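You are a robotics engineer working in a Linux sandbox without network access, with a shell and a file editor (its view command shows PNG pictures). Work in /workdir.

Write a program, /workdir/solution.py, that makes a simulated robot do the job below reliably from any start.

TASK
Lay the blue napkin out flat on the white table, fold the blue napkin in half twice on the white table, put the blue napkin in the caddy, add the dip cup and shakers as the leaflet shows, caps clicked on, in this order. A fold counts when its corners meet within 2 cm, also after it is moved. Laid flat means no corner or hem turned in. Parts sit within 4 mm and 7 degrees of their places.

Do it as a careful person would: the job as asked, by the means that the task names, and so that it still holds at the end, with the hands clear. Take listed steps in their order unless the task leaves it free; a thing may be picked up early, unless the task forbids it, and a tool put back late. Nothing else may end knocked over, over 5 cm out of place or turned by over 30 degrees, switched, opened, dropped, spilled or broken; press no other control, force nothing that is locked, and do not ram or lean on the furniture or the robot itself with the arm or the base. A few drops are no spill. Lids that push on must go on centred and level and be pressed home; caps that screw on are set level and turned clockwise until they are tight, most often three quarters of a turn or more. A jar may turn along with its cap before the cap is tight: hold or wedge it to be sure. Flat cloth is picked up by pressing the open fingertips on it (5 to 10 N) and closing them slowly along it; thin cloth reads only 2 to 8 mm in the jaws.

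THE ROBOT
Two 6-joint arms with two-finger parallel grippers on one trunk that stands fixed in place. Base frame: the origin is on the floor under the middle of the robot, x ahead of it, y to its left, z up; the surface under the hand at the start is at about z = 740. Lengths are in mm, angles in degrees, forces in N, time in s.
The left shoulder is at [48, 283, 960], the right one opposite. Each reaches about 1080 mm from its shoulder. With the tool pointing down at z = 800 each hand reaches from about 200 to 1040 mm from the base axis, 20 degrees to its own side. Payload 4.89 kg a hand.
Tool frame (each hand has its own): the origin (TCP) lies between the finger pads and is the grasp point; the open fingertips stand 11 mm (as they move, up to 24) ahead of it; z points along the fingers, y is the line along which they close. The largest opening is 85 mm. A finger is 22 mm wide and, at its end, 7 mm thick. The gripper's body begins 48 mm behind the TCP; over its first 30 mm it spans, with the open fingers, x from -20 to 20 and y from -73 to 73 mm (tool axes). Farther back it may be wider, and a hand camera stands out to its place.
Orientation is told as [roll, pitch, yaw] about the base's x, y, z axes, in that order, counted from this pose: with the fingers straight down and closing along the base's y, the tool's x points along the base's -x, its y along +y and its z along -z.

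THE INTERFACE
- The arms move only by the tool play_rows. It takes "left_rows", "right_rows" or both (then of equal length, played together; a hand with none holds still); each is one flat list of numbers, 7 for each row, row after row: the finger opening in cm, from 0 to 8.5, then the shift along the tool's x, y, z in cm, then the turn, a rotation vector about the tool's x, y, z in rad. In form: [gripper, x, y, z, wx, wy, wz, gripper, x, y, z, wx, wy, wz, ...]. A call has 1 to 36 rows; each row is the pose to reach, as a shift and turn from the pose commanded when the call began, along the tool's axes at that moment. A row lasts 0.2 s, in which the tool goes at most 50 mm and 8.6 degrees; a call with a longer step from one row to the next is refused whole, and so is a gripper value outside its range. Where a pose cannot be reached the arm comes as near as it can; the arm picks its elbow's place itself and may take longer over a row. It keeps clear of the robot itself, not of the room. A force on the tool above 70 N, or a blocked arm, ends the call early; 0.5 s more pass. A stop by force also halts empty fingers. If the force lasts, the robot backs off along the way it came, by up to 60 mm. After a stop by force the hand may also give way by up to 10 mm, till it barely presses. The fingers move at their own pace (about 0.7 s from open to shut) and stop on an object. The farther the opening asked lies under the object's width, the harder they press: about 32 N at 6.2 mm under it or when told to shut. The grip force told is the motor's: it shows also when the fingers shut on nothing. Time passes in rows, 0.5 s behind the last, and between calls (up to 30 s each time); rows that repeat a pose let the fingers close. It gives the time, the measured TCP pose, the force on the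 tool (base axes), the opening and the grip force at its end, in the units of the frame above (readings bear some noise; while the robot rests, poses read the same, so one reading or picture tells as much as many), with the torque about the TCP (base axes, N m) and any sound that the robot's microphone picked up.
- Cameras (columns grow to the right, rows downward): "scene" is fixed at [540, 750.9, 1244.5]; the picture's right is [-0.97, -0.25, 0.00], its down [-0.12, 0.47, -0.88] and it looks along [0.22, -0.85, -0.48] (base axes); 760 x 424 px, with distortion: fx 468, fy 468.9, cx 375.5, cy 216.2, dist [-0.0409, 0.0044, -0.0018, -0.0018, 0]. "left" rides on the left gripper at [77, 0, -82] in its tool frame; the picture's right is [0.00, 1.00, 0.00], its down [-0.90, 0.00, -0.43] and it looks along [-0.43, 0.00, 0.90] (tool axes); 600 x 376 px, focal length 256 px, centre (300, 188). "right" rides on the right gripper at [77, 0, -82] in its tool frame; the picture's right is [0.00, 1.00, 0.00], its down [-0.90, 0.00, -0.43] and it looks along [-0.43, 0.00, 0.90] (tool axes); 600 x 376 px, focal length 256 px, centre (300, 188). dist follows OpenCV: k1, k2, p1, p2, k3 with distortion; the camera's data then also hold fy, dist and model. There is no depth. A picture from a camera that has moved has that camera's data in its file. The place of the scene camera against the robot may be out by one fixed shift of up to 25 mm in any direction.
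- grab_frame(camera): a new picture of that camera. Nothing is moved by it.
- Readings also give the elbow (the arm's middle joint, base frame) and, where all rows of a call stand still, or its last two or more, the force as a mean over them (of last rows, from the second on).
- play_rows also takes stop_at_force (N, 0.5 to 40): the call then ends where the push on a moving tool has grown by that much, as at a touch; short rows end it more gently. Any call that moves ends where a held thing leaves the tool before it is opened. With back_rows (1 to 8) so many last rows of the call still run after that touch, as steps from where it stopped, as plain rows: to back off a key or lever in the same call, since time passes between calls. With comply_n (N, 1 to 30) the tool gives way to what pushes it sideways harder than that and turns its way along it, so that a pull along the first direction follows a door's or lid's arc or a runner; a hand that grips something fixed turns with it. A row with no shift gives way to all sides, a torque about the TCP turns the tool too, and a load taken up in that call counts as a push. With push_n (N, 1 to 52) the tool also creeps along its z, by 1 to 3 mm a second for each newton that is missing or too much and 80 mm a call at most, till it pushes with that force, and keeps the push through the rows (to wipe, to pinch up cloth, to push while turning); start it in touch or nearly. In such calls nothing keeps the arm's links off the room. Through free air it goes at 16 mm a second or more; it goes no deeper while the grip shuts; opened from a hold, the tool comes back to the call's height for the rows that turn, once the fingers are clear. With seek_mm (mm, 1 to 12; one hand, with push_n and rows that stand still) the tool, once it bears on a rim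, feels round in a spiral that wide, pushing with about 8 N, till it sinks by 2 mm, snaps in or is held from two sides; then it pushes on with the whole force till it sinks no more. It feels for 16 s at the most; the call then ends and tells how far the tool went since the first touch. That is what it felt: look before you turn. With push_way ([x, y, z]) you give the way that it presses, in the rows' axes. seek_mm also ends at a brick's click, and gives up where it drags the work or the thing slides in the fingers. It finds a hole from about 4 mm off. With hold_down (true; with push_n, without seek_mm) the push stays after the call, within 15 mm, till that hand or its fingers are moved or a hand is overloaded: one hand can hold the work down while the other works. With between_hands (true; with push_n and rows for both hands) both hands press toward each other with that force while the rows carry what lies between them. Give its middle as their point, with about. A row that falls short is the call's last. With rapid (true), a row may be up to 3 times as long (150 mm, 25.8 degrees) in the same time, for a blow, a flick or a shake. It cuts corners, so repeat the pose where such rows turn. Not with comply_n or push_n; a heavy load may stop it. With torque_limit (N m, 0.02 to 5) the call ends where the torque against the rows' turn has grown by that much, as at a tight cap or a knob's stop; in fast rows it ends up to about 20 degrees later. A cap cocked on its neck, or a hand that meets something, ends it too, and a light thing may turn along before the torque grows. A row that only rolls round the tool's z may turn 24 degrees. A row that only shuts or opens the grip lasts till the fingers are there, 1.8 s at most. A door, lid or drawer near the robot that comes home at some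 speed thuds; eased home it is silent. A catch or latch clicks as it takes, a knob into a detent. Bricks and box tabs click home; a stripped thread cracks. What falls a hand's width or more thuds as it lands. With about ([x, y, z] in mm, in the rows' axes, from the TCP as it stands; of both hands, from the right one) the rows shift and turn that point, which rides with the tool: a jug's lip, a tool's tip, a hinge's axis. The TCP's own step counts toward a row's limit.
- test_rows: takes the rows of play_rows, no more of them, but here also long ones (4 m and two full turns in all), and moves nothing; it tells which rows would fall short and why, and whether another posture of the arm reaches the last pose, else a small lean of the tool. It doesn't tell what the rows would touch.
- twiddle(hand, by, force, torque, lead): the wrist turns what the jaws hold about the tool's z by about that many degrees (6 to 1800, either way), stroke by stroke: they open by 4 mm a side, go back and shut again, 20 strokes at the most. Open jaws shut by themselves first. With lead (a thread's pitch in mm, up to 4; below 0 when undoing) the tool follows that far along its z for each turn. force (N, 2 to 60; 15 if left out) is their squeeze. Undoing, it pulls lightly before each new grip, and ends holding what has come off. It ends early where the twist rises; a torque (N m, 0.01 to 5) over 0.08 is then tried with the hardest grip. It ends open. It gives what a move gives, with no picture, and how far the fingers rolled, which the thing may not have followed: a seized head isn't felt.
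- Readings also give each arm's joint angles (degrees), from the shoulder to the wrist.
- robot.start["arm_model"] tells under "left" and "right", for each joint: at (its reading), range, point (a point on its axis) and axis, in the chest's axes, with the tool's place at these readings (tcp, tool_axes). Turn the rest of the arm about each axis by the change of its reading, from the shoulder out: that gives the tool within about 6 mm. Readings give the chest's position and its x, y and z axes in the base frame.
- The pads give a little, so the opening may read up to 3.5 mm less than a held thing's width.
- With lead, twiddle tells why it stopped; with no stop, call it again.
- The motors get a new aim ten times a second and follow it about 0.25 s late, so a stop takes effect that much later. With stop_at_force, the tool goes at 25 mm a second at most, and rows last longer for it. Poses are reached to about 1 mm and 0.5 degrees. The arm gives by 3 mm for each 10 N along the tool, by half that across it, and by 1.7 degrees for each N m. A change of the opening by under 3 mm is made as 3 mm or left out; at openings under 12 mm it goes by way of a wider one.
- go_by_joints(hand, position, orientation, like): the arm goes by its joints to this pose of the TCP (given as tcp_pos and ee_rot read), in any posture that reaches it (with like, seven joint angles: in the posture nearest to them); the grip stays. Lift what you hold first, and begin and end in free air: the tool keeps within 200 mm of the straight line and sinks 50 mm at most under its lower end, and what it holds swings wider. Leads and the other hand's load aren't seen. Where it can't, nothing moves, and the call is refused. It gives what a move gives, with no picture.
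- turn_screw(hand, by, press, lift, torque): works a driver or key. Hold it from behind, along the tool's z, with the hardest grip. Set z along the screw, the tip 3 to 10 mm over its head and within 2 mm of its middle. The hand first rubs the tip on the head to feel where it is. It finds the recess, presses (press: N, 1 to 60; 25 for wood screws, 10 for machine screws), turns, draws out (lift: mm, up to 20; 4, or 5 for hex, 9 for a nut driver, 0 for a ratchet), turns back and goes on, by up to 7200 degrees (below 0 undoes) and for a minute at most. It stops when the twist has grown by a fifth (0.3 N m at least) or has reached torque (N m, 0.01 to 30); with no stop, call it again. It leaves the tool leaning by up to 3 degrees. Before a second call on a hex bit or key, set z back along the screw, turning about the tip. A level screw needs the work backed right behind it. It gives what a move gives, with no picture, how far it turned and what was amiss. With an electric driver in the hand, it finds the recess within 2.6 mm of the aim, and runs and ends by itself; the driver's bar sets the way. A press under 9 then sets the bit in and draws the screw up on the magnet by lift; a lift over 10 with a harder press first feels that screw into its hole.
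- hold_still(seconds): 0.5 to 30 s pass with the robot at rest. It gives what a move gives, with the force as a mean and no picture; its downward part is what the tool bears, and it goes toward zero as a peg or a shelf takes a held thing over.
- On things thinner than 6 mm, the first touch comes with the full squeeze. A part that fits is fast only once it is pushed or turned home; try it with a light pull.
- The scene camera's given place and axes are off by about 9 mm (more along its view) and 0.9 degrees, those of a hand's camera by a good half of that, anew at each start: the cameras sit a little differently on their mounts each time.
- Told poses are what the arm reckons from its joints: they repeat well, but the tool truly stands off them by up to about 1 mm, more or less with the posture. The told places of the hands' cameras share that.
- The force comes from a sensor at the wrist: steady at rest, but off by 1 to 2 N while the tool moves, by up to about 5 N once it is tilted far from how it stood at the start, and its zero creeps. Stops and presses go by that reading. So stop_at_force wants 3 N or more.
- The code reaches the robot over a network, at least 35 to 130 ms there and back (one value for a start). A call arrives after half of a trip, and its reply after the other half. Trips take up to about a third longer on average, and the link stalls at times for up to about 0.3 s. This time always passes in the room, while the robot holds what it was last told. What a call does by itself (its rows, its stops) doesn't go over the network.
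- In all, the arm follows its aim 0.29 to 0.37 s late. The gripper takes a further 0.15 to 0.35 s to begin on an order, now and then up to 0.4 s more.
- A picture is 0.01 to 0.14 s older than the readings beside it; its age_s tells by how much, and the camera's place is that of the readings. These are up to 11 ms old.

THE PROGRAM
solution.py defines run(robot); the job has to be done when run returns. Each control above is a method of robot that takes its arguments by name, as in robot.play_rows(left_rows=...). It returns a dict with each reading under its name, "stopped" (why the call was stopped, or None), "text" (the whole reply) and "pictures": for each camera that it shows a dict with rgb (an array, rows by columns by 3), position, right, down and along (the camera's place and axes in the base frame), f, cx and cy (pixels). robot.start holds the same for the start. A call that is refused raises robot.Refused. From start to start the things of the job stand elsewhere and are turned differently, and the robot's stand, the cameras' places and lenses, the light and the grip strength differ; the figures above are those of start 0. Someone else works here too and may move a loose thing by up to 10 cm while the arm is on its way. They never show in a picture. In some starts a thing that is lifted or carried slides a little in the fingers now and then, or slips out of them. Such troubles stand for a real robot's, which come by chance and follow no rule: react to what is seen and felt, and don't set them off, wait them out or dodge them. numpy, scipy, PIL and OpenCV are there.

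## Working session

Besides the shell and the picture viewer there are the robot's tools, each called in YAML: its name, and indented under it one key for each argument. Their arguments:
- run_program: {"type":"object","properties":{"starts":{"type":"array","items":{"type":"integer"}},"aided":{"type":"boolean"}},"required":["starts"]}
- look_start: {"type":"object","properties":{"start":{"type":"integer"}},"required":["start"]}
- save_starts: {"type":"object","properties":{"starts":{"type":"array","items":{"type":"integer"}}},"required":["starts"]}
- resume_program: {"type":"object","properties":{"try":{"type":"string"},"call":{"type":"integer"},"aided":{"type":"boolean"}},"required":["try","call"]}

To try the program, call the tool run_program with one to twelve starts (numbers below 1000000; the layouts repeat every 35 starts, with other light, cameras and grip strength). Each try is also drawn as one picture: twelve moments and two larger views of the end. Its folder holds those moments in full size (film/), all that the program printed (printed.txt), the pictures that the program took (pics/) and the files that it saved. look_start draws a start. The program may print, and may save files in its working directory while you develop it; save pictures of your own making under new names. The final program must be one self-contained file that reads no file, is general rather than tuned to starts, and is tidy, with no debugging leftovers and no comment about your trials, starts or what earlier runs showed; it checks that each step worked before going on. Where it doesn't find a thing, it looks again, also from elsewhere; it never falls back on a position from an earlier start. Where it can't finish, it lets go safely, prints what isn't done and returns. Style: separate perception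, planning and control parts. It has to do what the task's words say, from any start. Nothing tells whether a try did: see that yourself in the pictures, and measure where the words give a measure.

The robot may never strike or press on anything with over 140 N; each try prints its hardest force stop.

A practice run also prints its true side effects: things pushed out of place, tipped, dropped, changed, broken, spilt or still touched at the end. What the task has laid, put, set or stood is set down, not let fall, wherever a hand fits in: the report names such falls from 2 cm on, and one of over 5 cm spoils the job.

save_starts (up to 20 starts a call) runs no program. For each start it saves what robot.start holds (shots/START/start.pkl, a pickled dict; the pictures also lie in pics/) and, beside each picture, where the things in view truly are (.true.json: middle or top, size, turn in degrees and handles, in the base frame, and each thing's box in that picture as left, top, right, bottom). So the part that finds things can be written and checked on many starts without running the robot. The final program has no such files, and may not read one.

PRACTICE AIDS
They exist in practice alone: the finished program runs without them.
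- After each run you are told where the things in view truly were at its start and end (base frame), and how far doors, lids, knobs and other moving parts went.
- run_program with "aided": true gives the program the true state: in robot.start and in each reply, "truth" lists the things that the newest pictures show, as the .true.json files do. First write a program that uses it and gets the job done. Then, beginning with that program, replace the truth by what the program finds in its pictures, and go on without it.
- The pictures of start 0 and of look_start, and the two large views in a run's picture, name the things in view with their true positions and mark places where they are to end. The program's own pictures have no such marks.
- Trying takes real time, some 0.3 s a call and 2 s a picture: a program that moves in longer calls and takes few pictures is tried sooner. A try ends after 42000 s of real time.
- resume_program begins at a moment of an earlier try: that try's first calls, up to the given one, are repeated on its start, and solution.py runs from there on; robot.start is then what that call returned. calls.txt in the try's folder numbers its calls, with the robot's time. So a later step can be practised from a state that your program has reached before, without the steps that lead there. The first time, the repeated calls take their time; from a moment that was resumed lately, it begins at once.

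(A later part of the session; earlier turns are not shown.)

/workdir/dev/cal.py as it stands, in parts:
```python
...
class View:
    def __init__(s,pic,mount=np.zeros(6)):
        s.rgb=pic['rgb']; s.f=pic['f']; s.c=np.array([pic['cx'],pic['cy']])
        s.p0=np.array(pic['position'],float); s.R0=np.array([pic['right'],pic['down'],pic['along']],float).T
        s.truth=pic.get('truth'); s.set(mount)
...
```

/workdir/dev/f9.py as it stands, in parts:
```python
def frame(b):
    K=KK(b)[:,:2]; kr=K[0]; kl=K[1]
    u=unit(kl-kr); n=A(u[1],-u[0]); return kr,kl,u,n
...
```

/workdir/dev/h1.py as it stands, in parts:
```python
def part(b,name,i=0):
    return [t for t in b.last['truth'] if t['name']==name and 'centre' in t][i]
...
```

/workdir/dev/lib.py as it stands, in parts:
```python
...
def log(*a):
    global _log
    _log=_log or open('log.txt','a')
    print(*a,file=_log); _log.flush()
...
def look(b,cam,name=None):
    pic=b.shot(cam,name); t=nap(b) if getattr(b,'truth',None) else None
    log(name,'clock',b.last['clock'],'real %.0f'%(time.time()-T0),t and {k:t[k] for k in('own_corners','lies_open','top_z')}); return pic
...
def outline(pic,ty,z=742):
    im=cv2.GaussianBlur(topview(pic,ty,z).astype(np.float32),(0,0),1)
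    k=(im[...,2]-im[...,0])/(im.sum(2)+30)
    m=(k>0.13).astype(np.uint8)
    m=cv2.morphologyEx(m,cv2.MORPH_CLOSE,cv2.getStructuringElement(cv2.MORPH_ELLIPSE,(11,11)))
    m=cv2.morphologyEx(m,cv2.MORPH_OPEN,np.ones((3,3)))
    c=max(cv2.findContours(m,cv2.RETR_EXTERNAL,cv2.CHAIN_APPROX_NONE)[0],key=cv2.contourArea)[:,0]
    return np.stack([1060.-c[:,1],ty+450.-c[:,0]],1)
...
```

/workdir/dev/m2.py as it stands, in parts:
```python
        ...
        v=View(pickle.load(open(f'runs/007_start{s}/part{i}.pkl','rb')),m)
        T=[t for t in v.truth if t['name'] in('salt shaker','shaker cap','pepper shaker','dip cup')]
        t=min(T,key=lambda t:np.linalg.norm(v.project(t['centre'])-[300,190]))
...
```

View /workdir/dev/a.jpg

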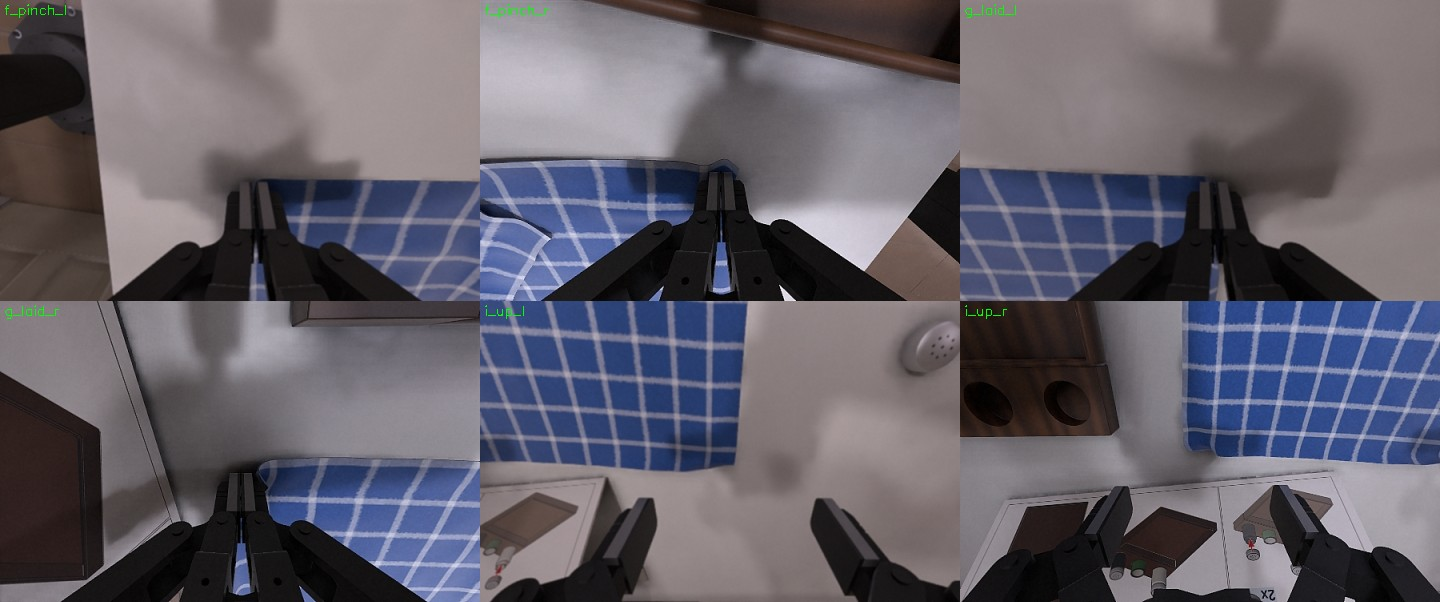

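```bash
cd /workdir && df -h . | tail -1; du -sh runs; ls runs/024_start18/pics | head -4; cat runs/024_start18/pics/$(ls runs/024_start18/pics | grep json | tail -1) | cut -c1-300; echo
cat > src/a_head.py <<'E'
"""Lay the napkin flat, fold it twice, put it in the caddy, add the cup and the capped shakers.

Lengths are in mm and angles in degrees, in the robot's base frame.
The parts of this file: geometry, perception, planning, control, the job.
"""
import itertools
from dataclasses import dataclass, replace

import cv2
import numpy as np
from scipy.ndimage import map_coordinates, maximum_filter1d
from scipy.optimize import least_squares
from scipy.spatial.transform import Rotation

HANDS = ("left", "right")
SIDE = {"left": 1, "right": -1}
OTHER = {"left": "right", "right": "left"}
TABLE_Z = 740.0
OPEN = 85.0

NAPKIN_SIDE = 333.0

CADDY_HALF = np.array([140.0, 108.0])
CADDY_TOP = TABLE_Z + 27
TRAY_MIDDLE = (-32.0, 0.0)
TRAY_HALF = 102.0
TRAY_FLOOR = TABLE_Z + 5
WELL_FLOOR = TABLE_Z + 8

CUP, SALT, PEPPER, CAP = "dip cup", "salt shaker", "pepper shaker", "shaker cap"
KINDS = (CUP, SALT, PEPPER, CAP, CAP)
HEIGHT = {CUP: 44.0, SALT: 70.0, PEPPER: 70.0, CAP: 16.0}
PART_RADIUS = 20.0
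CAP_FOOT = WELL_FLOOR + 60

# The leaflet's order and places, in the caddy's frame (x towards the wells).
WELLS = {CUP: (108.0, 0.0), SALT: (108.0, 74.0), PEPPER: (108.0, -74.0)}


class Setback(Exception):
    """A step did not work; it can be tried again after a new look."""


class GiveUp(Exception):
    """The job cannot be finished."""


# --------------------------------------------------------------------------------------
# Geometry
# --------------------------------------------------------------------------------------

def vec(*numbers):
    return np.array(numbers, float)


def norm(v):
    return np.linalg.norm(v, axis=-1)


def unit(v):
    return v / np.maximum(norm(v), 1e-9)[..., None]


def left_of(v):
    return np.stack([-v[..., 1], v[..., 0]], -1)


def heading(degrees):
    angle = np.radians(degrees)
    return np.stack([np.cos(angle), np.sin(angle)], -1)


def at_height(xy, z):
    xy = np.asarray(xy, float)
    return np.concatenate([xy, np.broadcast_to(z, xy.shape[:-1])[..., None]], -1)


def turn(rotation_vector):
    return Rotation.from_rotvec(np.radians(rotation_vector)).as_matrix()


FINGERS_DOWN = np.diag([-1.0, 1.0, -1.0])


@dataclass(frozen=True)
class Pose:
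    """A hand's pose: turned by yaw about the vertical, then tilted about a level axis."""

    xy: np.ndarray
    z: float
    yaw: float = 0.0
    opening: float = OPEN
    tilt: np.ndarray = (0.0, 0.0)

    @classmethod
    def from_numbers(cls, n):
        return cls(n[:2], n[2], n[3], n[4], n[5:])

    def numbers(self):
        return vec(*self.xy, self.z, self.yaw, self.opening, *self.tilt)

    def position(self):
        return vec(*self.xy, self.z)

    def axes(self):
        return turn([*self.tilt, 0]) @ turn([0, 0, self.yaw]) @ FINGERS_DOWN

    def but(self, **changes):
        return replace(self, **changes)

    def raised(self, by):
        return self.but(z=self.z + by)


@dataclass
class Caddy:
    middle: np.ndarray
    angle: float

    def to_base(self, local):
        local, ahead = np.asarray(local, float), heading(self.angle)
        return self.middle + local[..., :1] * ahead + local[..., 1:] * left_of(ahead)

    def to_local(self, xy):
        ahead = heading(self.angle)
        return (xy - self.middle) @ np.stack([ahead, left_of(ahead)], 1)

    def distance(self, xy):
        return norm(np.maximum(abs(self.to_local(xy)) - CADDY_HALF, 0))


@dataclass(eq=False)
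class Part:
    kind: str
    xy: np.ndarray
    foot: float = TABLE_Z

    @property
    def top(self):
        return self.foot + HEIGHT[self.kind]


E
cat > src/b_perception.py <<'E'
# --------------------------------------------------------------------------------------
# Perception
# --------------------------------------------------------------------------------------

OPEN_FINGER = np.array([(0, 376), (0, 335), (110, 285), (162, 222), (222, 222), (222, 305),
                        (170, 376)])


class Area:
    """A level grid; its rows run along x and its columns along y."""

    def __init__(self, low, high, step=1.0):
        self.low, self.step = vec(*low), step
        axes = [np.arange(a, b, step) for a, b in zip(low, high)]
        self.cells = np.stack(np.meshgrid(*axes, indexing="ij"), -1)

    def place(self, index):
        return self.low + np.asarray(index, float) * self.step

    def read(self, image, xy):
        index = (xy - self.low) / self.step
        return map_coordinates(image, [index[..., 0], index[..., 1]], order=1)


class View:
    """A hand camera's picture. The mount (shift, turn) corrects the camera's told pose."""

    def __init__(self, hand, picture, mount):
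        self.hand = hand
        self.rgb = picture["rgb"].astype(np.float32)
        self.grey = self.rgb.mean(2)
        self.focal = picture["f"]
        self.centre = vec(picture["cx"], picture["cy"])
        self.told_position = vec(*picture["position"])
        self.told_axes = np.array([picture[k] for k in ("right", "down", "along")], float).T
        self.clear = np.zeros(self.grey.shape, np.float32)
        self.clear[3:-24, 3:-3] = 1
        mirrored = OPEN_FINGER * [-1, 1] + [self.grey.shape[1], 0]
        cv2.fillPoly(self.clear, [OPEN_FINGER, mirrored], 0)
        self.remount(mount)

    def remount(self, mount):
        self.position = self.told_position + self.told_axes @ mount[:3]
        self.axes = self.told_axes @ turn(mount[3:])

    def project(self, points):
        local = (points - self.position) @ self.axes
        return self.centre + self.focal * local[..., :2] / np.maximum(local[..., 2:], 1)

    def from_above(self, area, z):
        """The picture laid on the area at height z, and how well each cell is seen (0: not)."""
        pixels = self.project(at_height(area.cells, z)).astype(np.float32)
        rgb = cv2.remap(self.rgb, pixels, None, cv2.INTER_CUBIC, borderMode=cv2.BORDER_REPLICATE)
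        seen = cv2.remap(self.clear, pixels, None, cv2.INTER_NEAREST)
        height = self.position[2] - z
        distance = np.hypot(norm(area.cells - self.position[:2]), height)
        return np.maximum(rgb, 0), seen * (200 * height / distance ** 2) ** 4


def read_picture(image, pixels):
    return map_coordinates(image, [pixels[..., 1], pixels[..., 0]], order=1)


def blur(image, sigma):
    return cv2.GaussianBlur(image.astype(np.float32), (0, 0), sigma)


def disc(diameter):
    return cv2.getStructuringElement(cv2.MORPH_ELLIPSE, (diameter, diameter))


def brightness(rgb):
    return np.log(rgb.mean(2) + 15)


def blueness(rgb):
    return (rgb[..., 2] - rgb[..., 0]) / (rgb.sum(2) + 30)


def greenness(rgb):
    return (2 * rgb[..., 1] - rgb[..., 0] - rgb[..., 2]) / (rgb.sum(2) + 30)


def edge_field(image, area, faint):
    """The direction of the image's slope, fading out where it is under `faint` per mm."""
    slope = np.stack(np.gradient(blur(image, max(0.7, 0.6 / area.step)), area.step), -1)
    return slope / np.sqrt((slope ** 2).sum(-1, keepdims=True) + faint ** 2)


def pattern_mean(image, area, offsets, weights):
    """For each cell, the weighted mean of the image at the given offsets from it."""
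    offsets = offsets / area.step
    reach = int(abs(offsets).max()) + 2
    kernel = np.zeros((2 * reach + 1, 2 * reach + 1), np.float32)
    for corner in itertools.product((0, 1), repeat=2):
        index = np.floor(offsets).astype(int) + corner
        share = np.prod(1 - abs(offsets - index), axis=1)
        np.add.at(kernel, tuple((index + reach).T), share * weights / len(offsets))
    return cv2.filter2D(image.astype(np.float32), -1, kernel)


def contour_match(field, area, offsets, normals):
    """For each cell, how well the edges follow a contour set there (-1 to 1)."""
    return sum(pattern_mean(field[..., k], area, offsets, normals[:, k]) for k in (0, 1))


RING = heading(np.arange(0, 360, 3.0))


def ring_match(field, area, radius):
    return contour_match(field, area, RING * radius, RING)


def ring_mean(image, area, radius, weights=1.0):
    return pattern_mean(image, area, RING * radius, weights)


def caddy_contour(caddy, per_side):
    """Points along the caddy's four sides, with their outward normals."""
    along = np.linspace(-0.9, 0.9, per_side)[:, None]
    normals = heading(np.arange(4) * 90.0)
    local = np.vstack([(n + along * left_of(n)) * CADDY_HALF for n in normals])
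    normals = np.repeat(heading(np.arange(4) * 90.0 + caddy.angle), per_side, 0)
    return caddy.to_base(local), normals


def find_caddy(view):
    """The caddy's rough place, as the dark rectangle of its size; None if it isn't in view."""
    area = Area(view.position[:2] - (350, 500), view.position[:2] + (450, 500), 4.0)
    rgb, seen = view.from_above(area, CADDY_TOP - 5)
    field = edge_field(brightness(rgb), area, 0.02) * (seen > 0)[..., None]
    found, best = None, 0.55
    for angle in range(-88, 90, 4):
        score = contour_match(field, area, *caddy_contour(Caddy(vec(0, 0), angle), 60))
        if score.max() > best:
            best = score.max()
            found = Caddy(area.place(np.unravel_index(score.argmax(), score.shape)), angle)
    return found


def caddy_silhouette(view, caddy):
    xy, normals = caddy_contour(caddy, 30)
    faces_camera = ((view.position[:2] - xy) * normals).sum(1) > 0
    return at_height(xy, np.where(faces_camera, TABLE_Z, CADDY_TOP)), at_height(normals, 0.0)


def trace_caddy(view, caddy, reach):
    """Dark-to-bright edges within `reach` pixels of the caddy's expected silhouette."""
    points, normals = caddy_silhouette(view, caddy)
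    pixels = view.project(points)
    along = unit(view.project(points + np.cross(normals, [0, 0, 1])) - pixels)
    across = left_of(along)
    across *= np.sign(((view.project(points + normals) - pixels) * across).sum(1))[:, None]
    steps = np.arange(-reach, reach + 0.1, 0.25)
    line = pixels[:, None] + steps[:, None] * across[:, None]
    grey = blur(view.grey, 0.6)
    profile = np.mean([read_picture(grey, line + k * along[:, None]) for k in (-1, 0, 1)], 0)
    rise = profile[:, 4:] - profile[:, :-4]
    peak, height = rise.argmax(1), rise.max(1)
    weight = np.maximum(rise - 0.6 * height[:, None], 0)
    weight *= abs(np.arange(rise.shape[1]) - peak[:, None]) < 7
    offset = (weight * steps[2:-2]).sum(1) / (weight.sum(1) + 1e-9)
    visible = read_picture(view.clear, line).min(1) > 0.9
    good = visible & (height > 6) & (peak > 0) & (peak < rise.shape[1] - 1)
    return good, (pixels + offset[:, None] * across)[good], across[good], visible.sum()


def fit_caddy(views, caddy, mounts, calibrate=()):
    """Fit the caddy's place, and the mounts of the hands in `calibrate`, to its silhouettes.

    Returns the caddy and the mounts, or None if too little of the silhouettes agrees.
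    """
    def unpack(x):
        fitted = {**mounts, **dict(zip(calibrate, x[4:].reshape(-1, 6)))}
        for view in views:
            view.remount(fitted[view.hand])
        return Caddy(x[:2], x[2]), fitted

    def misfit(x, edges):
        model, _ = unpack(x)
        gaps = [((view.project(caddy_silhouette(view, model)[0][good]) - found) * across).sum(1)
                for view, (good, found, across, _) in zip(views, edges)]
        return np.concatenate([np.concatenate(gaps) + x[3], x[3:] * stiffness])

    stiffness = np.concatenate([[1.0]] + [[0.1] * 3 + [1.0] * 3] * len(calibrate))
    x = np.concatenate([caddy.middle, [caddy.angle, 0]] + [mounts[hand] for hand in calibrate])
    for reach in (16, 10, 5, 3, 2):
        edges = [trace_caddy(view, unpack(x)[0], reach) for view in views]
        x = least_squares(misfit, x, loss="cauchy", f_scale=reach / 6, args=(edges,)).x
    agreeing = (abs(misfit(x, edges)) < 1).sum()
    if agreeing < max(0.6 * sum(edge[3] for edge in edges), 35 * len(views)):
        return None
    return unpack(x)


def find_table_edge(views, low, high, axis):
    """Where the innermost long straight edge crosses `axis` (0: the front, 1: the left end)."""
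    area = Area(low, high)
    total, weight = 0, 0
    for view in views:
        rgb, seen = view.from_above(area, TABLE_Z)
        seen = cv2.erode((seen > 0).astype(np.uint8), disc(9))
        slope = edge_field(brightness(rgb), area, 0.01)[..., axis]
        total = total + (slope * seen).sum(1 - axis)
        weight = weight + seen.sum(1 - axis)
    strength = abs(total) / np.maximum(weight, 120)
    peaks = np.flatnonzero((strength == maximum_filter1d(strength, 9)) & (strength > 0.6))
    if len(peaks) == 0:
        return None
    return low[axis] + (peaks[0] if axis else peaks[-1])


def part_score(view, area, kind, foot):
    """How much each cell looks like the middle of such an upright part, and how well it's seen."""
    top = foot + HEIGHT[kind]
    rgb, seen = view.from_above(area, top)
    light = brightness(rgb)
    if kind == CUP:
        green = edge_field(greenness(rgb), area, 0.015)
        score = (ring_match(green, area, 16.8) - ring_match(green, area, 20.0)) / 1.6
    elif kind == SALT:
        edges = edge_field(light, area, 0.012)
        score = (ring_match(edges, area, 11.8) - ring_match(edges, area, 14.5)) / 1.2
    elif kind == PEPPER:
        shoulder = brightness(view.from_above(area, top - 12)[0])
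        rim = ring_match(edge_field(shoulder, area, 0.03), area, 19.5)
        dark = ring_mean(light, area, 34) - ring_mean(light, area, 9)
        score = rim * np.clip(dark / 0.6, 0, 1) / 0.85
    else:
        holes = np.tanh((blur(light, 2.0 / area.step) - blur(light, 0.7 / area.step)) / 0.03)
        wave = heading(8 * np.arange(0, 360, 3.0))
        eightfold = np.hypot(*(ring_mean(holes, area, 7.8, wave[:, k]) for k in (0, 1)))
        crown = ring_mean(holes, area, 7.8) - ring_mean(holes, area, 4.2)
        score = np.sqrt(np.maximum(crown, 0) * eightfold) / 0.5
    colourless = np.clip(2 - abs(ring_mean(blueness(rgb), area, 8)) / 0.08, 0, 1)
    size = 2 * int(16 / area.step) + 1
    return score * colourless, seen * cv2.erode((seen > 0).astype(np.uint8), disc(size))


def part_map(views, area, kind, foot):
    scores, weights = zip(*(part_score(view, area, kind, foot) for view in views))
    return (np.array(scores) * weights).sum(0) / (np.sum(weights, 0) + 1e-4)


def find_parts(views, area, kinds):
    """The best matches for the wanted kinds, among upright parts on the table."""
    maps = {kind: part_map(views, area, kind, TABLE_Z) for kind in HEIGHT}
    wanted, parts = list(kinds), []
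    while wanted:
        kind = max(maps, key=lambda k: maps[k].max())
        if maps[kind].max() < 0.3:
            break
        xy = area.place(np.unravel_index(maps[kind].argmax(), maps[kind].shape))
        if kind in wanted:
            wanted.remove(kind)
            parts.append(Part(kind, xy))
        for score in maps.values():
            score[norm(area.cells - xy) < 1.7 * PART_RADIUS] = 0
        if kind not in wanted:
            maps[kind][:] = 0
    return parts


def pinpoint(view, part, within):
    """The part's exact place in a close view, or None if it isn't near where it should be."""
    area = Area(part.xy - within - 40, part.xy + within + 40, 0.5)
    score = part_map([view], area, part.kind, part.foot) * (norm(area.cells - part.xy) < within)
    if score.max() < 0.45:
        return None
    near = norm(area.cells - area.place(np.unravel_index(score.argmax(), score.shape))) < 3
    return np.average(area.cells[near], 0, np.maximum(score[near] - 0.7 * score.max(), 0))


class Napkin:
    """The napkin's footprint on the table."""

    def __init__(self, area, mask, light):
        self.area, self.light = area, light
        contour = max(cv2.findContours(mask, cv2.RETR_EXTERNAL, cv2.CHAIN_APPROX_NONE)[0],
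                      key=cv2.contourArea)
        self.outline = area.place(contour[:, 0, ::-1])
        if cv2.contourArea(self.outline.astype(np.float32), True) < 0:
            self.outline = self.outline[::-1]
        self.cover = cv2.contourArea(contour)
        outside = cv2.drawContours(np.ones_like(mask), [contour], 0, 0, cv2.FILLED)
        self.gap = cv2.distanceTransform(outside, cv2.DIST_L2, 3)
        middle, size, angle = cv2.minAreaRect(self.outline.astype(np.float32))
        quarter_turns = round(angle / 90)
        self.middle = vec(*middle)
        self.size = vec(*size)[::-1] if quarter_turns % 2 else vec(*size)
        self.ahead = heading(angle - 90 * quarter_turns)
        self.left = left_of(self.ahead)

    def distance(self, xy):
        inside = np.clip(xy, self.area.cells[0, 0], self.area.cells[-1, -1])
        return self.area.read(self.gap, inside) + norm(xy - inside)

    def corners(self):
        """Near right, far right, far left, near left."""
        ways = [a * self.ahead + b * self.left for a, b in ((-1, -1), (1, -1), (1, 1), (-1, 1))]
        return np.array([self.outline[np.argmax(self.outline @ way)] for way in ways])

    def sides(self):
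        corners = self.corners()
        return norm(np.roll(corners, -1, 0) - corners)

    def edge_point(self, near, outward):
        """Where the outline crosses the line through `near`, on its `outward` side."""
        offsets = self.outline - near
        crossing = (abs(offsets @ left_of(outward)) < 10) & (abs(offsets @ outward) < 60)
        return near + outward * np.median(offsets[crossing] @ outward) if crossing.any() else near

    def inward(self, tip):
        return unit(self.outline[norm(self.outline - tip) < 30].mean(0) - tip)

    def fills_rectangle(self, length, width, slack):
        return (np.all(abs(self.size - (length, width)) < slack)
                and self.cover > (length - slack) * (width - slack))

    def is_flat(self):
        return (self.sides().min() > NAPKIN_SIDE - 13
                and self.cover > 0.97 * NAPKIN_SIDE ** 2 and self.size.max() < NAPKIN_SIDE + 25)

    def follows_pattern(self, start, end):
        """How well the check pattern just inside this edge is lined up with it (-1 to 1)."""
        along = unit(end - start)
        strip = (start + np.arange(15, norm(end - start) - 15)[:, None, None] * along
                 + np.arange(8, 45)[:, None] * left_of(along))
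        dx, dy = np.gradient(blur(self.area.read(self.light, strip), 1.2))
        slope = dx + 1j * dy
        return (np.cos(4 * np.angle(slope)) * abs(slope) ** 2).sum() / (abs(slope) ** 2).sum()

    def hems(self):
        """Long straight edges that run with the pattern, as (start, end), anticlockwise."""
        simple = cv2.approxPolyDP(self.outline.astype(np.float32), 2.5, True)[:, 0].astype(float)
        hems = []
        for first, count in itertools.product(range(len(simple)), range(1, len(simple) - 1)):
            chain = simple[(first + np.arange(count + 1)) % len(simple)]
            start, end = chain[0], chain[-1]
            bow = abs((chain - start) @ left_of(unit(end - start))).max()
            if 190 < norm(end - start) < NAPKIN_SIDE + 15 and bow < 9:
                hems.append((start, end))
        return [hem for hem in hems if self.follows_pattern(*hem) > 0.45]


def find_napkin(views, area, z=TABLE_Z + 2):
    """The largest blue patch that all the views agree on, or None."""
    pictures, weights = map(np.array, zip(*(view.from_above(area, z) for view in views)))
    blue = np.array([blur(blueness(rgb), 1.0) for rgb in pictures])
    for layer, view, weight in zip(blue, views, weights):
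        tint = blueness(view.rgb)[(view.clear > 0) & (view.grey > np.median(view.grey))]
        layer -= np.clip(np.percentile(tint, 25), -0.06, 0.04)
        layer[weight == 0] = np.inf
    blue = np.where(weights.max(0) > 0, blue.min(0), 0)
    core = cv2.morphologyEx((blue > 0.13).astype(np.uint8), cv2.MORPH_CLOSE, disc(15))
    core = cv2.morphologyEx(core, cv2.MORPH_OPEN, disc(5))
    if core.sum() < 4000:
        return None
    mask = core | (cv2.dilate(core, disc(11)) & (blue > 0.065))
    mask = cv2.morphologyEx(mask, cv2.MORPH_OPEN, disc(3))
    light = np.take_along_axis(pictures[..., 0], weights.argmax(0)[None], 0)[0]
    return Napkin(area, mask, light)


E
cat > dev/t1.py <<'E'
import pickle,glob,time
exec(open('/workdir/src/a_head.py').read()+open('/workdir/src/b_perception.py').read())
np.set_printoptions(precision=1,suppress=True,linewidth=220)
M=pickle.load(open('dev/mounts.pkl','rb')); Z=np.zeros(6)
L=lambda f: pickle.load(open(f,'rb'))
for s in M:
    P=[L(f'runs/023_start{s}/r{i}.pkl') for i in range(6)]; V=[View('right',p,Z) for p in P]
    t=time.time(); c=find_caddy(V[0]); c2,m=fit_caddy(V,c,{'right':Z},['right']); ty=c2.middle[1]+310
    PL=[L(f'runs/023_start{s}/l{i}.pkl') for i in range(6)]; VL=[View('left',p,M[s]) for p in PL]
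    print(s,c,c2.middle,round(c2.angle,2),'front',find_table_edge(V,(400,ty-500),(545,ty-100),0),'left',find_table_edge(VL,(520,ty+400),(1000,ty+800),1)-ty,'%.1fs'%(time.time()-t))
    T={(t['name'],tuple(t['centre'][:2])) for p in PL for t in p['truth'] if t['name'] in HEIGHT}
    area=Area((510,ty),(1000,ty+620)); o=''
    for k in HEIGHT:
        mp=part_map(VL,area,k,740); tr=[np.array(c) for n,c in T if n==k]; bg=mp.copy()
        o+=' | '+k[:4]
        for c in tr:
            near=norm(area.cells-c)<12; o+=' %.2f'%mp[near].max(); bg[near]=0
        o+=' bg %.2f'%bg.max()
    print('   ',o); o=''
    for i in range(5):
        p=L(f'runs/007_start{s}/part{i}.pkl'); v=View('left',p,M[s])
        t=min([t for t in p['truth'] if t['name'] in HEIGHT],key=lambda t:norm(v.project(np.array(t['centre']))-[300,190])); c=np.array(t['centre'][:2])
        a=Area(c-70,c+70,.5); mp=part_map([v],a,t['name'],740); near=norm(a.cells-c)<8; r=pinpoint(v,Part(t['name'],c),25)
        o+=' | %s %.2f/%.2f %s'%(t['name'][:4],mp[near].max(),mp[~near].max(),None if r is None else r-c)
    print('   ',o)
E
python3 dev/t1.py
```

```text
/dev/vda        252G  2.5G   79G   4% /
1022M	runs
089_left.json
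089_left.png
090_right.json
090_right.png
{"position": [766.4, -517.5, 999.0], "right": [-1.0, 0.0059, 0.0008], "down": [0.0057, 0.8949, 0.4462], "along": [0.0019, 0.4462, -0.8949], "f": 255.5, "cx": 300.0, "cy": 188.0, "age_s": 0.111}

1 Caddy(middle=array([ 689.7, -368. ]), angle=0) [ 688.7 -365.7] 0.11 front 503 left 619.0 0.8s
     | dip  0.81 bg 0.15 | salt 1.27 bg 0.44 | pepp 1.07 bg 0.69 | shak 1.32 1.16 bg 0.72
     | salt 1.30/0.48 [-1.2  0.2] | pepp 0.97/0.58 [0.7 0.2] | dip  1.19/0.18 [-1.2  0.5] | shak 1.40/0.86 [0.  0.6] | shak 1.34/0.88 [-0.5  0.8]
2 Caddy(middle=array([ 693.7, -368.1]), angle=0) [ 689.  -364.4] -0.02 front 503 left 625.0 0.7s
     | dip  0.88 bg 0.13 | salt 0.99 bg 0.61 | pepp 0.98 bg 0.68 | shak 1.19 1.17 bg 0.61
     | salt 1.07/0.37 [-0.1  0.2] | pepp 1.14/0.68 [ 0.2 -0.3] | dip  1.14/0.16 [-0.1 -0.1] | shak 1.30/0.73 [-0.1  0. ] | shak 1.32/0.75 [0.8 0.1]
3 Caddy(middle=array([ 685.6, -414.6]), angle=0) [ 689.1 -415.1] 0.14 front 503 left 620.0 0.7s
     | dip  0.97 bg 0.18 | salt 1.39 bg 0.76 | pepp 1.11 bg 0.69 | shak 1.31 1.41 bg 0.77
     | salt 1.52/0.47 [-2.5  0.2] | pepp 1.13/0.72 [-2.5 -0.9] | dip  1.21/0.15 [-3.2 -0.3] | shak 1.51/0.78 [-2.  -0.6] | shak 1.53/0.82 [-2.5 -0.3]
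4 Caddy(middle=array([ 689.9, -371.5]), angle=0) [ 689.6 -364.8] 0.03 front 503 left 624.0 0.7s
     | dip  1.02 bg 0.14 | salt 1.23 bg 0.46 | pepp 1.08 bg 0.53 | shak 1.15 0.89 bg 0.69
     | salt 1.10/0.40 [-1.4  0.7] | pepp 1.13/0.65 [-0.6  0.7] | dip  1.18/0.17 [-1.2  0.5] | shak 1.36/0.78 [0.3 0.3] | shak 1.16/0.65 [0.  0.9]
5 Caddy(middle=array([ 693.1, -423.6]), angle=0) [ 689.3 -414.6] 0.06 front 503 left 621.0 0.7s
     | dip  0.66 bg 0.13 | salt 1.24 bg 0.67 | pepp 1.01 bg 0.53 | shak 1.12 1.16 bg 0.62
     | salt 1.51/0.45 [-1.2 -0.8] | pepp 1.14/0.60 [ 0.1 -2.3] | dip  1.16/0.15 [-0.7 -1.1] | shak 1.29/0.71 [-0.2 -0.8] | shak 1.31/0.92 [-0.3 -1.3]
7 Caddy(middle=array([ 690.2, -408.5]), angle=0) [ 689.6 -415.8] -0.02 front 504 left 624.0 0.7s
     | dip  0.99 bg 0.19 | salt 1.25 bg 0.72 | pepp 1.10 bg 0.94 | shak 1.50 0.90 bg 0.81
     | salt 1.08/0.79 [0.6 1. ] | pepp 1.16/0.65 [1.2 0.7] | dip  1.20/0.18 [0.6 1. ] | shak 1.40/0.84 [0.9 0.8] | shak 1.48/0.80 [0.6 0.6]
8 Caddy(middle=array([ 690.1, -262.7]), angle=0) [ 688.9 -264.9] 0.14 front 503 left 622.0 0.7s
     | dip  1.03 bg 0.15 | salt 1.25 bg 0.74 | pepp 0.83 bg 0.43 | shak 1.21 1.22 bg 0.67
     | salt 1.13/0.41 [-0.7  1. ] | pepp 1.14/0.64 [0.2 0.4] | dip  1.16/0.17 [-1.   0.7] | shak 1.32/0.65 [0.  0.7] | shak 1.32/0.79 [-0.7  1.2]
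9 Caddy(middle=array([ 694.3, -372.7]), angle=0) [ 688.5 -364.6] 0.13 front 502 left 622.0 0.7s
     | dip  0.96 bg 0.12 | salt 1.44 bg 0.47 | pepp 1.12 bg 0.56 | shak 1.37 1.38 bg 0.66
     | salt 1.61/0.43 [-2.8  1.3] | pepp 1.15/0.67 [-1.8  1. ] | dip  1.17/0.16 [-2.  1.] | shak 1.37/0.70 [-1.6  1.2] | shak 1.42/0.71 [-1.5  1.1]
13 Caddy(middle=array([ 690.1, -415.3]), angle=0) [ 689.6 -414.3] -0.14 front 503 left 621.0 0.7s
     | dip  0.80 bg 0.15 | salt 1.12 bg 0.45 | pepp 1.13 bg 0.73 | shak 1.10 1.20 bg 0.66
     | salt 1.37/0.44 [-1.8  0.4] | pepp 1.13/0.65 [-1.2 -0.2] | dip  1.10/0.18 [-1.7  0.5] | shak 1.30/0.82 [-0.9  0.5] | shak 1.19/0.80 [-1. -0.]
14 Caddy(middle=array([ 686.1, -459.7]), angle=0) [ 689.7 -464.9] -0.01 front 503 left 623.0 0.7s
     | dip  0.84 bg 0.12 | salt 1.11 bg 0.43 | pepp 1.04 bg 0.46 | shak 1.09 1.07 bg 0.65
     | salt 1.51/0.42 [-1.4  1.7] | pepp 1.08/0.58 [-0.2  1.4] | dip  1.16/0.17 [-1.2  0.9] | shak 1.34/0.77 [-1.2  1.7] | shak 1.30/0.68 [-0.9  1.7]
19 Caddy(middle=array([ 689.6, -420.3]), angle=0) [ 688.6 -415. ] -0.05 front 502 left 619.0 0.7s
     | dip  0.95 bg 0.14 | salt 1.52 bg 0.71 | pepp 1.09 bg 0.58 | shak 1.31 1.36 bg 0.83
     | salt 1.62/0.73 [-1.7 -0.4] | pepp 1.03/0.57 [-1.1 -1.1] | dip  1.19/0.15 [-1.4 -0.6] | shak 1.37/0.85 [-0.7 -0.7] | shak 1.39/0.77 [-0.4 -0.3]
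24 Caddy(middle=array([ 694.5, -310.6]), angle=0) [ 689.9 -314.7] -0.04 front 504 left 622.0 0.7s
     | dip  1.05 bg 0.16 | salt 1.38 bg 0.62 | pepp 1.13 bg 0.47 | shak 1.48 1.32 bg 0.74
     | salt 1.52/0.36 [-1.3  1. ] | pepp 1.13/0.61 [-0.7  0.2] | dip  1.22/0.17 [-1.8  0.9] | shak 1.56/0.91 [-0.7  1.3] | shak 1.56/0.93 [-0.4  0.8]
```

```bash
cd /workdir && cat > dev/t2.py <<'E'
import pickle,glob,time
exec(open('/workdir/src/a_head.py').read()+open('/workdir/src/b_perception.py').read())
np.set_printoptions(precision=0,suppress=True,linewidth=220)
M=pickle.load(open('dev/mounts.pkl','rb')); Z=np.zeros(6)
L=lambda f: pickle.load(open(f,'rb'))
for s in M:
    PL=[L(f'runs/023_start{s}/l{i}.pkl') for i in range(6)]; VL=[View('left',p,M[s]) for p in PL]
    TT=[t for p in PL for t in p['truth']]; ty=[t for t in TT if t['name']=='white table'][0]['top'][1]; nap=np.array([t for t in TT if t['name']=='blue napkin'][0]['centre'][:2])
    T={(t['name'],tuple(t['centre'][:2])) for t in TT if t['name'] in HEIGHT}
    area=Area((520,ty),(1000,ty+600)); o=''; o2=''
    for k in HEIGHT:
        mp=part_map(VL,area,k,740); bg=mp.copy(); o+=' | '+k[:4]; cross=0
        for n,c in T:
            near=norm(area.cells-c)<34; bg[near]=0
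            if n==k: o+=' %.2f'%mp[near].max()
            else: cross=max(cross,mp[near].max())
        p=area.place(np.unravel_index(bg.argmax(),bg.shape)); o+=' x%.2f bg %.2f nap%d'%(cross,bg.max(),norm(p-nap))
    for i in range(5):
        p=L(f'runs/007_start{s}/part{i}.pkl'); v=View('left',p,M[s])
        t=min([t for t in p['truth'] if t['name'] in HEIGHT],key=lambda t:norm(v.project(np.array(t['centre']))-[300,190])); c=np.array(t['centre'][:2])
        a=Area(c-70,c+70,.5); near=norm(a.cells-c)<25
        o2+=' %s'%t['name'][:2]+','.join(('*' if k==t['name'] else '')+'%.0f'%(10*part_map([v],a,k,740)[near].max()) for k in HEIGHT)
    print(s,o,'||',o2)
E
python3 dev/t2.py
```

```text
1  | dip  0.81 x0.08 bg 0.15 nap77 | salt 1.29 x0.40 bg 0.43 nap413 | pepp 1.06 x0.69 bg 0.40 nap150 | shak 1.32 1.13 x0.52 bg 0.74 nap146 ||  sa1,*13,3,8 pe2,8,*10,8 di*12,13,7,7 sh1,4,2,*14 sh1,3,2,*13
2  | dip  0.88 x0.07 bg 0.13 nap25 | salt 0.97 x0.62 bg 0.45 nap220 | pepp 0.98 x0.58 bg 0.43 nap282 | shak 1.13 1.15 x0.42 bg 0.61 nap141 ||  sa1,*11,4,6 pe1,3,*11,7 di*11,7,6,8 sh0,4,3,*13 sh1,4,3,*13
3  | dip  0.96 x0.17 bg 0.18 nap64 | salt 1.41 x0.75 bg 0.35 nap213 | pepp 1.12 x0.67 bg 0.39 nap334 | shak 1.39 1.34 x0.75 bg 0.64 nap212 ||  sa1,*15,2,8 pe2,6,*11,8 di*12,11,7,8 sh1,3,2,*15 sh1,4,2,*15
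4  | dip  1.01 x0.13 bg 0.14 nap130 | salt 1.22 x0.45 bg 0.44 nap309 | pepp 1.08 x0.27 bg 0.43 nap227 | shak 1.17 0.90 x0.46 bg 0.68 nap244 ||  sa1,*11,5,7 pe2,8,*11,6 di*12,10,5,10 sh1,3,3,*14 sh1,5,1,*12
5  | dip  0.65 x0.09 bg 0.13 nap66 | salt 1.23 x0.66 bg 0.35 nap384 | pepp 1.02 x0.53 bg 0.47 nap238 | shak 1.11 1.13 x0.48 bg 0.55 nap266 ||  sa1,*15,1,6 pe1,5,*11,7 di*12,10,5,8 sh1,4,3,*13 sh1,4,2,*13
7  | dip  0.99 x0.15 bg 0.19 nap345 | salt 1.28 x0.72 bg 0.46 nap256 | pepp 1.10 x0.94 bg 0.41 nap157 | shak 1.49 0.89 x0.68 bg 0.82 nap231 ||  sa1,*11,5,7 pe2,6,*12,7 di*12,10,7,9 sh1,4,5,*14 sh1,4,3,*15
8  | dip  1.03 x0.12 bg 0.15 nap80 | salt 1.25 x0.74 bg 0.40 nap217 | pepp 0.82 x0.43 bg 0.39 nap213 | shak 1.20 1.22 x0.51 bg 0.66 nap244 ||  sa1,*11,4,6 pe2,7,*11,7 di*12,11,7,7 sh1,4,3,*13 sh1,4,2,*13
9  | dip  0.97 x0.10 bg 0.12 nap92 | salt 1.48 x0.42 bg 0.46 nap251 | pepp 1.12 x0.38 bg 0.34 nap199 | shak 1.40 1.45 x0.47 bg 0.64 nap273 ||  sa1,*16,3,8 pe1,8,*11,7 di*12,10,8,8 sh1,4,5,*14 sh1,4,3,*14
13  | dip  0.79 x0.12 bg 0.15 nap78 | salt 1.11 x0.30 bg 0.43 nap177 | pepp 1.13 x0.47 bg 0.60 nap158 | shak 1.21 1.09 x0.59 bg 0.67 nap174 ||  sa1,*14,2,6 pe2,8,*11,7 di*11,10,7,8 sh1,3,3,*13 sh1,4,2,*12
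14  | dip  0.83 x0.09 bg 0.12 nap242 | salt 1.09 x0.35 bg 0.43 nap174 | pepp 1.03 x0.44 bg 0.47 nap157 | shak 1.08 1.06 x0.49 bg 0.63 nap180 ||  sa1,*15,2,6 pe2,8,*11,6 di*12,11,8,7 sh1,3,2,*13 sh1,5,3,*13
19  | dip  0.95 x0.12 bg 0.14 nap54 | salt 1.52 x0.72 bg 0.62 nap291 | pepp 1.09 x0.42 bg 0.49 nap199 | shak 1.36 1.31 x0.64 bg 0.83 nap296 ||  sa1,*16,2,7 pe2,9,*10,8 di*12,11,7,8 sh1,4,3,*14 sh1,4,4,*14
24  | dip  1.04 x0.08 bg 0.15 nap56 | salt 1.35 x0.45 bg 0.63 nap254 | pepp 1.13 x0.48 bg 0.33 nap147 | shak 1.37 1.43 x0.49 bg 0.73 nap187 ||  sa1,*15,2,8 pe2,5,*11,8 di*12,9,7,8 sh1,4,3,*16 sh1,5,3,*16
```

```bash
cd /workdir && python3 - <<'E'
s=open('src/b_perception.py').read()
a=s.index('def part_score'); b=s.index('def find_parts')
s=s[:a]+'''def hole_crown(light, area):
    """How clearly each cell is the middle one of a cap's nine holes."""
    spots = blur(light, 1.8 / area.step) - blur(light, 0.7 / area.step)

    def shifted(offset):
        move = np.hstack([np.eye(2), -offset[::-1, None] / area.step])
        return cv2.warpAffine(spots, move, spots.shape[::-1])

    crown = np.array([shifted(7.8 * way) for way in heading(np.arange(48) * 7.5)])
    best = 0
    for phase in range(6):
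        holes = np.sort(np.concatenate([crown[phase::6], spots[None]]), 0)
        between = np.maximum(crown[(phase + 3) % 6::6].mean(0), 0)
        best = np.maximum(best, (holes[1] - between) / (abs(holes[4:]).mean(0) + 0.012))
    return best


def part_score(view, area, kind, foot):
    """How much each cell looks like the middle of such an upright part, and how well it's seen."""
    top = foot + HEIGHT[kind]
    rgb, seen = view.from_above(area, top)
    light, green = brightness(rgb), greenness(rgb)
    darkness = ring_mean(light, area, 34) - ring_mean(light, area, 12)
    if kind == CUP:
        edges = edge_field(green, area, 0.015)
        score = (ring_match(edges, area, 16.8) - ring_match(edges, area, 20.0)) / 1.5
    elif kind == SALT:
        edges = edge_field(light, area, 0.012)
        score = (ring_match(edges, area, 11.8) - ring_match(edges, area, 14.5)) / 1.2
        score *= np.clip(2 - darkness / 0.3, 0, 1)
    elif kind == PEPPER:
        edges = edge_field(brightness(view.from_above(area, top - 12)[0]), area, 0.03)
        score = ring_match(edges, area, 19.5) * np.clip(darkness / 0.6, 0, 1) / 0.85
    else:
        score = hole_crown(light, area) / 0.5
    if kind != CUP:
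        score *= np.clip(2 - ring_mean(green, area, 17) / 0.025, 0, 1)
    score *= np.clip(2 - abs(ring_mean(blueness(rgb), area, 8)) / 0.08, 0, 1)
    return score, seen * cv2.erode((seen > 0).astype(np.uint8), disc(2 * int(14 / area.step) + 1))


def part_map(views, area, kind, foot):
    scores, weights = zip(*(part_score(view, area, kind, foot) for view in views))
    scores = np.array([blur(cv2.dilate(score, disc(5)), 1.0) for score in scores])
    return (scores * weights).sum(0) / (np.sum(weights, 0) + 1e-4)


'''+s[b:]
s=s.replace('''        self.rgb = picture["rgb"].astype(np.float32)
''','''        self.rgb = white_balanced(picture["rgb"].astype(np.float32))
''')
s=s.replace('''def edge_field(''','''def white_balanced(rgb):
    """The picture with its bright, nearly colourless parts (the table) made grey."""
    pale = (abs(blueness(rgb)) < 0.08) & (rgb.mean(2) >= np.median(rgb.mean(2)))
    tint = np.median(rgb[pale], 0) if pale.sum() > 2000 else np.ones(3, np.float32)
    return rgb * (tint.mean() / tint)


def edge_field(''')
a=s.index('    for layer, view, weight in zip(blue'); b=s.index('    core = cv2.morph')
s=s[:a]+'''    blue = np.where(weights > 0, blue, np.inf).min(0)
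    blue[np.isinf(blue)] = 0
'''+s[b:]
s=s.replace('''    score = part_map([view], area, part.kind, part.foot) * (norm(area.cells - part.xy) < within)
''','''    score, seen = part_score(view, area, part.kind, part.foot)
    score *= (seen > 0) & (norm(area.cells - part.xy) < within)
''')
open('src/b_perception.py','w').write(s)
E
time python3 dev/t2.py
```

```text
1  | dip  0.94 x0.15 bg 0.16 nap78 | salt 1.43 x0.32 bg 0.44 nap305 | pepp 1.10 x0.72 bg 0.41 nap150 | shak 1.24 1.24 x0.32 bg 0.51 nap154 ||  sa1,*13,2,8 pe3,4,*10,3 di*13,4,6,3 sh1,4,2,*15 sh1,3,2,*14
2  | dip  0.94 x0.12 bg 0.13 nap94 | salt 1.03 x0.25 bg 0.44 nap220 | pepp 1.06 x0.50 bg 0.44 nap119 | shak 1.14 1.40 x0.30 bg 0.37 nap189 ||  sa1,*11,3,4 pe2,2,*12,4 di*12,3,6,4 sh1,4,1,*17 sh1,4,2,*16
3  | dip  1.08 x0.18 bg 0.20 nap64 | salt 1.43 x0.41 bg 0.38 nap160 | pepp 1.11 x0.81 bg 0.49 nap334 | shak 0.80 1.12 x0.45 bg 0.50 nap363 ||  sa1,*15,1,6 pe3,4,*11,8 di*13,3,6,6 sh2,3,2,*15 sh1,4,1,*15
4  | dip  1.13 x0.16 bg 0.18 nap73 | salt 1.32 x0.41 bg 0.45 nap288 | pepp 1.09 x0.31 bg 0.44 nap227 | shak 0.57 1.27 x0.55 bg 0.60 nap267 ||  sa1,*11,2,5 pe2,5,*11,3 di*13,6,4,5 sh1,3,2,*17 sh1,5,1,*10
5  | dip  0.72 x0.11 bg 0.18 nap73 | salt 1.21 x0.28 bg 0.35 nap384 | pepp 1.04 x0.37 bg 0.44 nap246 | shak 1.35 1.27 x0.25 bg 0.29 nap67 ||  sa1,*15,1,5 pe1,2,*11,3 di*12,4,4,3 sh1,4,2,*17 sh1,4,3,*17
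7  | dip  1.05 x0.19 bg 0.21 nap66 | salt 1.27 x0.74 bg 0.49 nap204 | pepp 1.11 x0.79 bg 0.39 nap157 | shak 1.28 0.94 x0.59 bg 0.53 nap192 ||  sa2,*10,3,4 pe2,3,*12,8 di*13,3,6,4 sh1,4,4,*17 sh1,4,2,*18
8  | dip  1.14 x0.18 bg 0.17 nap80 | salt 1.24 x0.51 bg 0.44 nap297 | pepp 0.87 x0.54 bg 0.38 nap213 | shak 1.35 1.27 x0.32 bg 0.40 nap245 ||  sa1,*11,2,7 pe2,3,*11,5 di*12,4,6,4 sh1,4,2,*16 sh1,5,1,*17
9  | dip  1.09 x0.14 bg 0.15 nap93 | salt 1.49 x0.38 bg 0.45 nap251 | pepp 1.13 x0.42 bg 0.34 nap203 | shak 1.53 1.44 x0.25 bg 0.34 nap273 ||  sa1,*16,2,6 pe2,3,*11,5 di*13,4,7,6 sh1,4,4,*17 sh1,4,2,*17
13  | dip  0.92 x0.15 bg 0.19 nap77 | salt 1.12 x0.30 bg 0.43 nap177 | pepp 1.13 x0.49 bg 0.71 nap158 | shak 0.55 1.09 x0.37 bg 0.46 nap284 ||  sa1,*14,2,4 pe2,3,*11,6 di*12,4,7,5 sh1,3,2,*16 sh1,4,1,*15
14  | dip  0.98 x0.12 bg 0.15 nap78 | salt 1.10 x0.37 bg 0.43 nap170 | pepp 1.08 x0.37 bg 0.46 nap157 | shak 1.17 1.03 x0.36 bg 0.64 nap193 ||  sa1,*15,1,6 pe2,4,*11,5 di*12,4,6,3 sh1,3,1,*17 sh1,5,1,*17
19  | dip  1.12 x0.14 bg 0.16 nap65 | salt 1.50 x0.70 bg 0.62 nap291 | pepp 1.09 x0.34 bg 0.53 nap140 | shak 1.30 1.39 x0.28 bg 0.34 nap69 ||  sa1,*16,1,4 pe2,3,*10,6 di*13,3,6,5 sh1,4,3,*17 sh1,4,3,*16
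24  | dip  1.16 x0.11 bg 0.19 nap57 | salt 1.50 x0.34 bg 0.62 nap254 | pepp 1.13 x0.58 bg 0.35 nap151 | shak 1.44 1.17 x0.30 bg 0.31 nap52 ||  sa2,*15,1,8 pe2,2,*11,5 di*13,4,7,3 sh1,4,2,*18 sh1,5,1,*17
real	1m5.672s
user	1m6.828s
sys	0m2.763s
```

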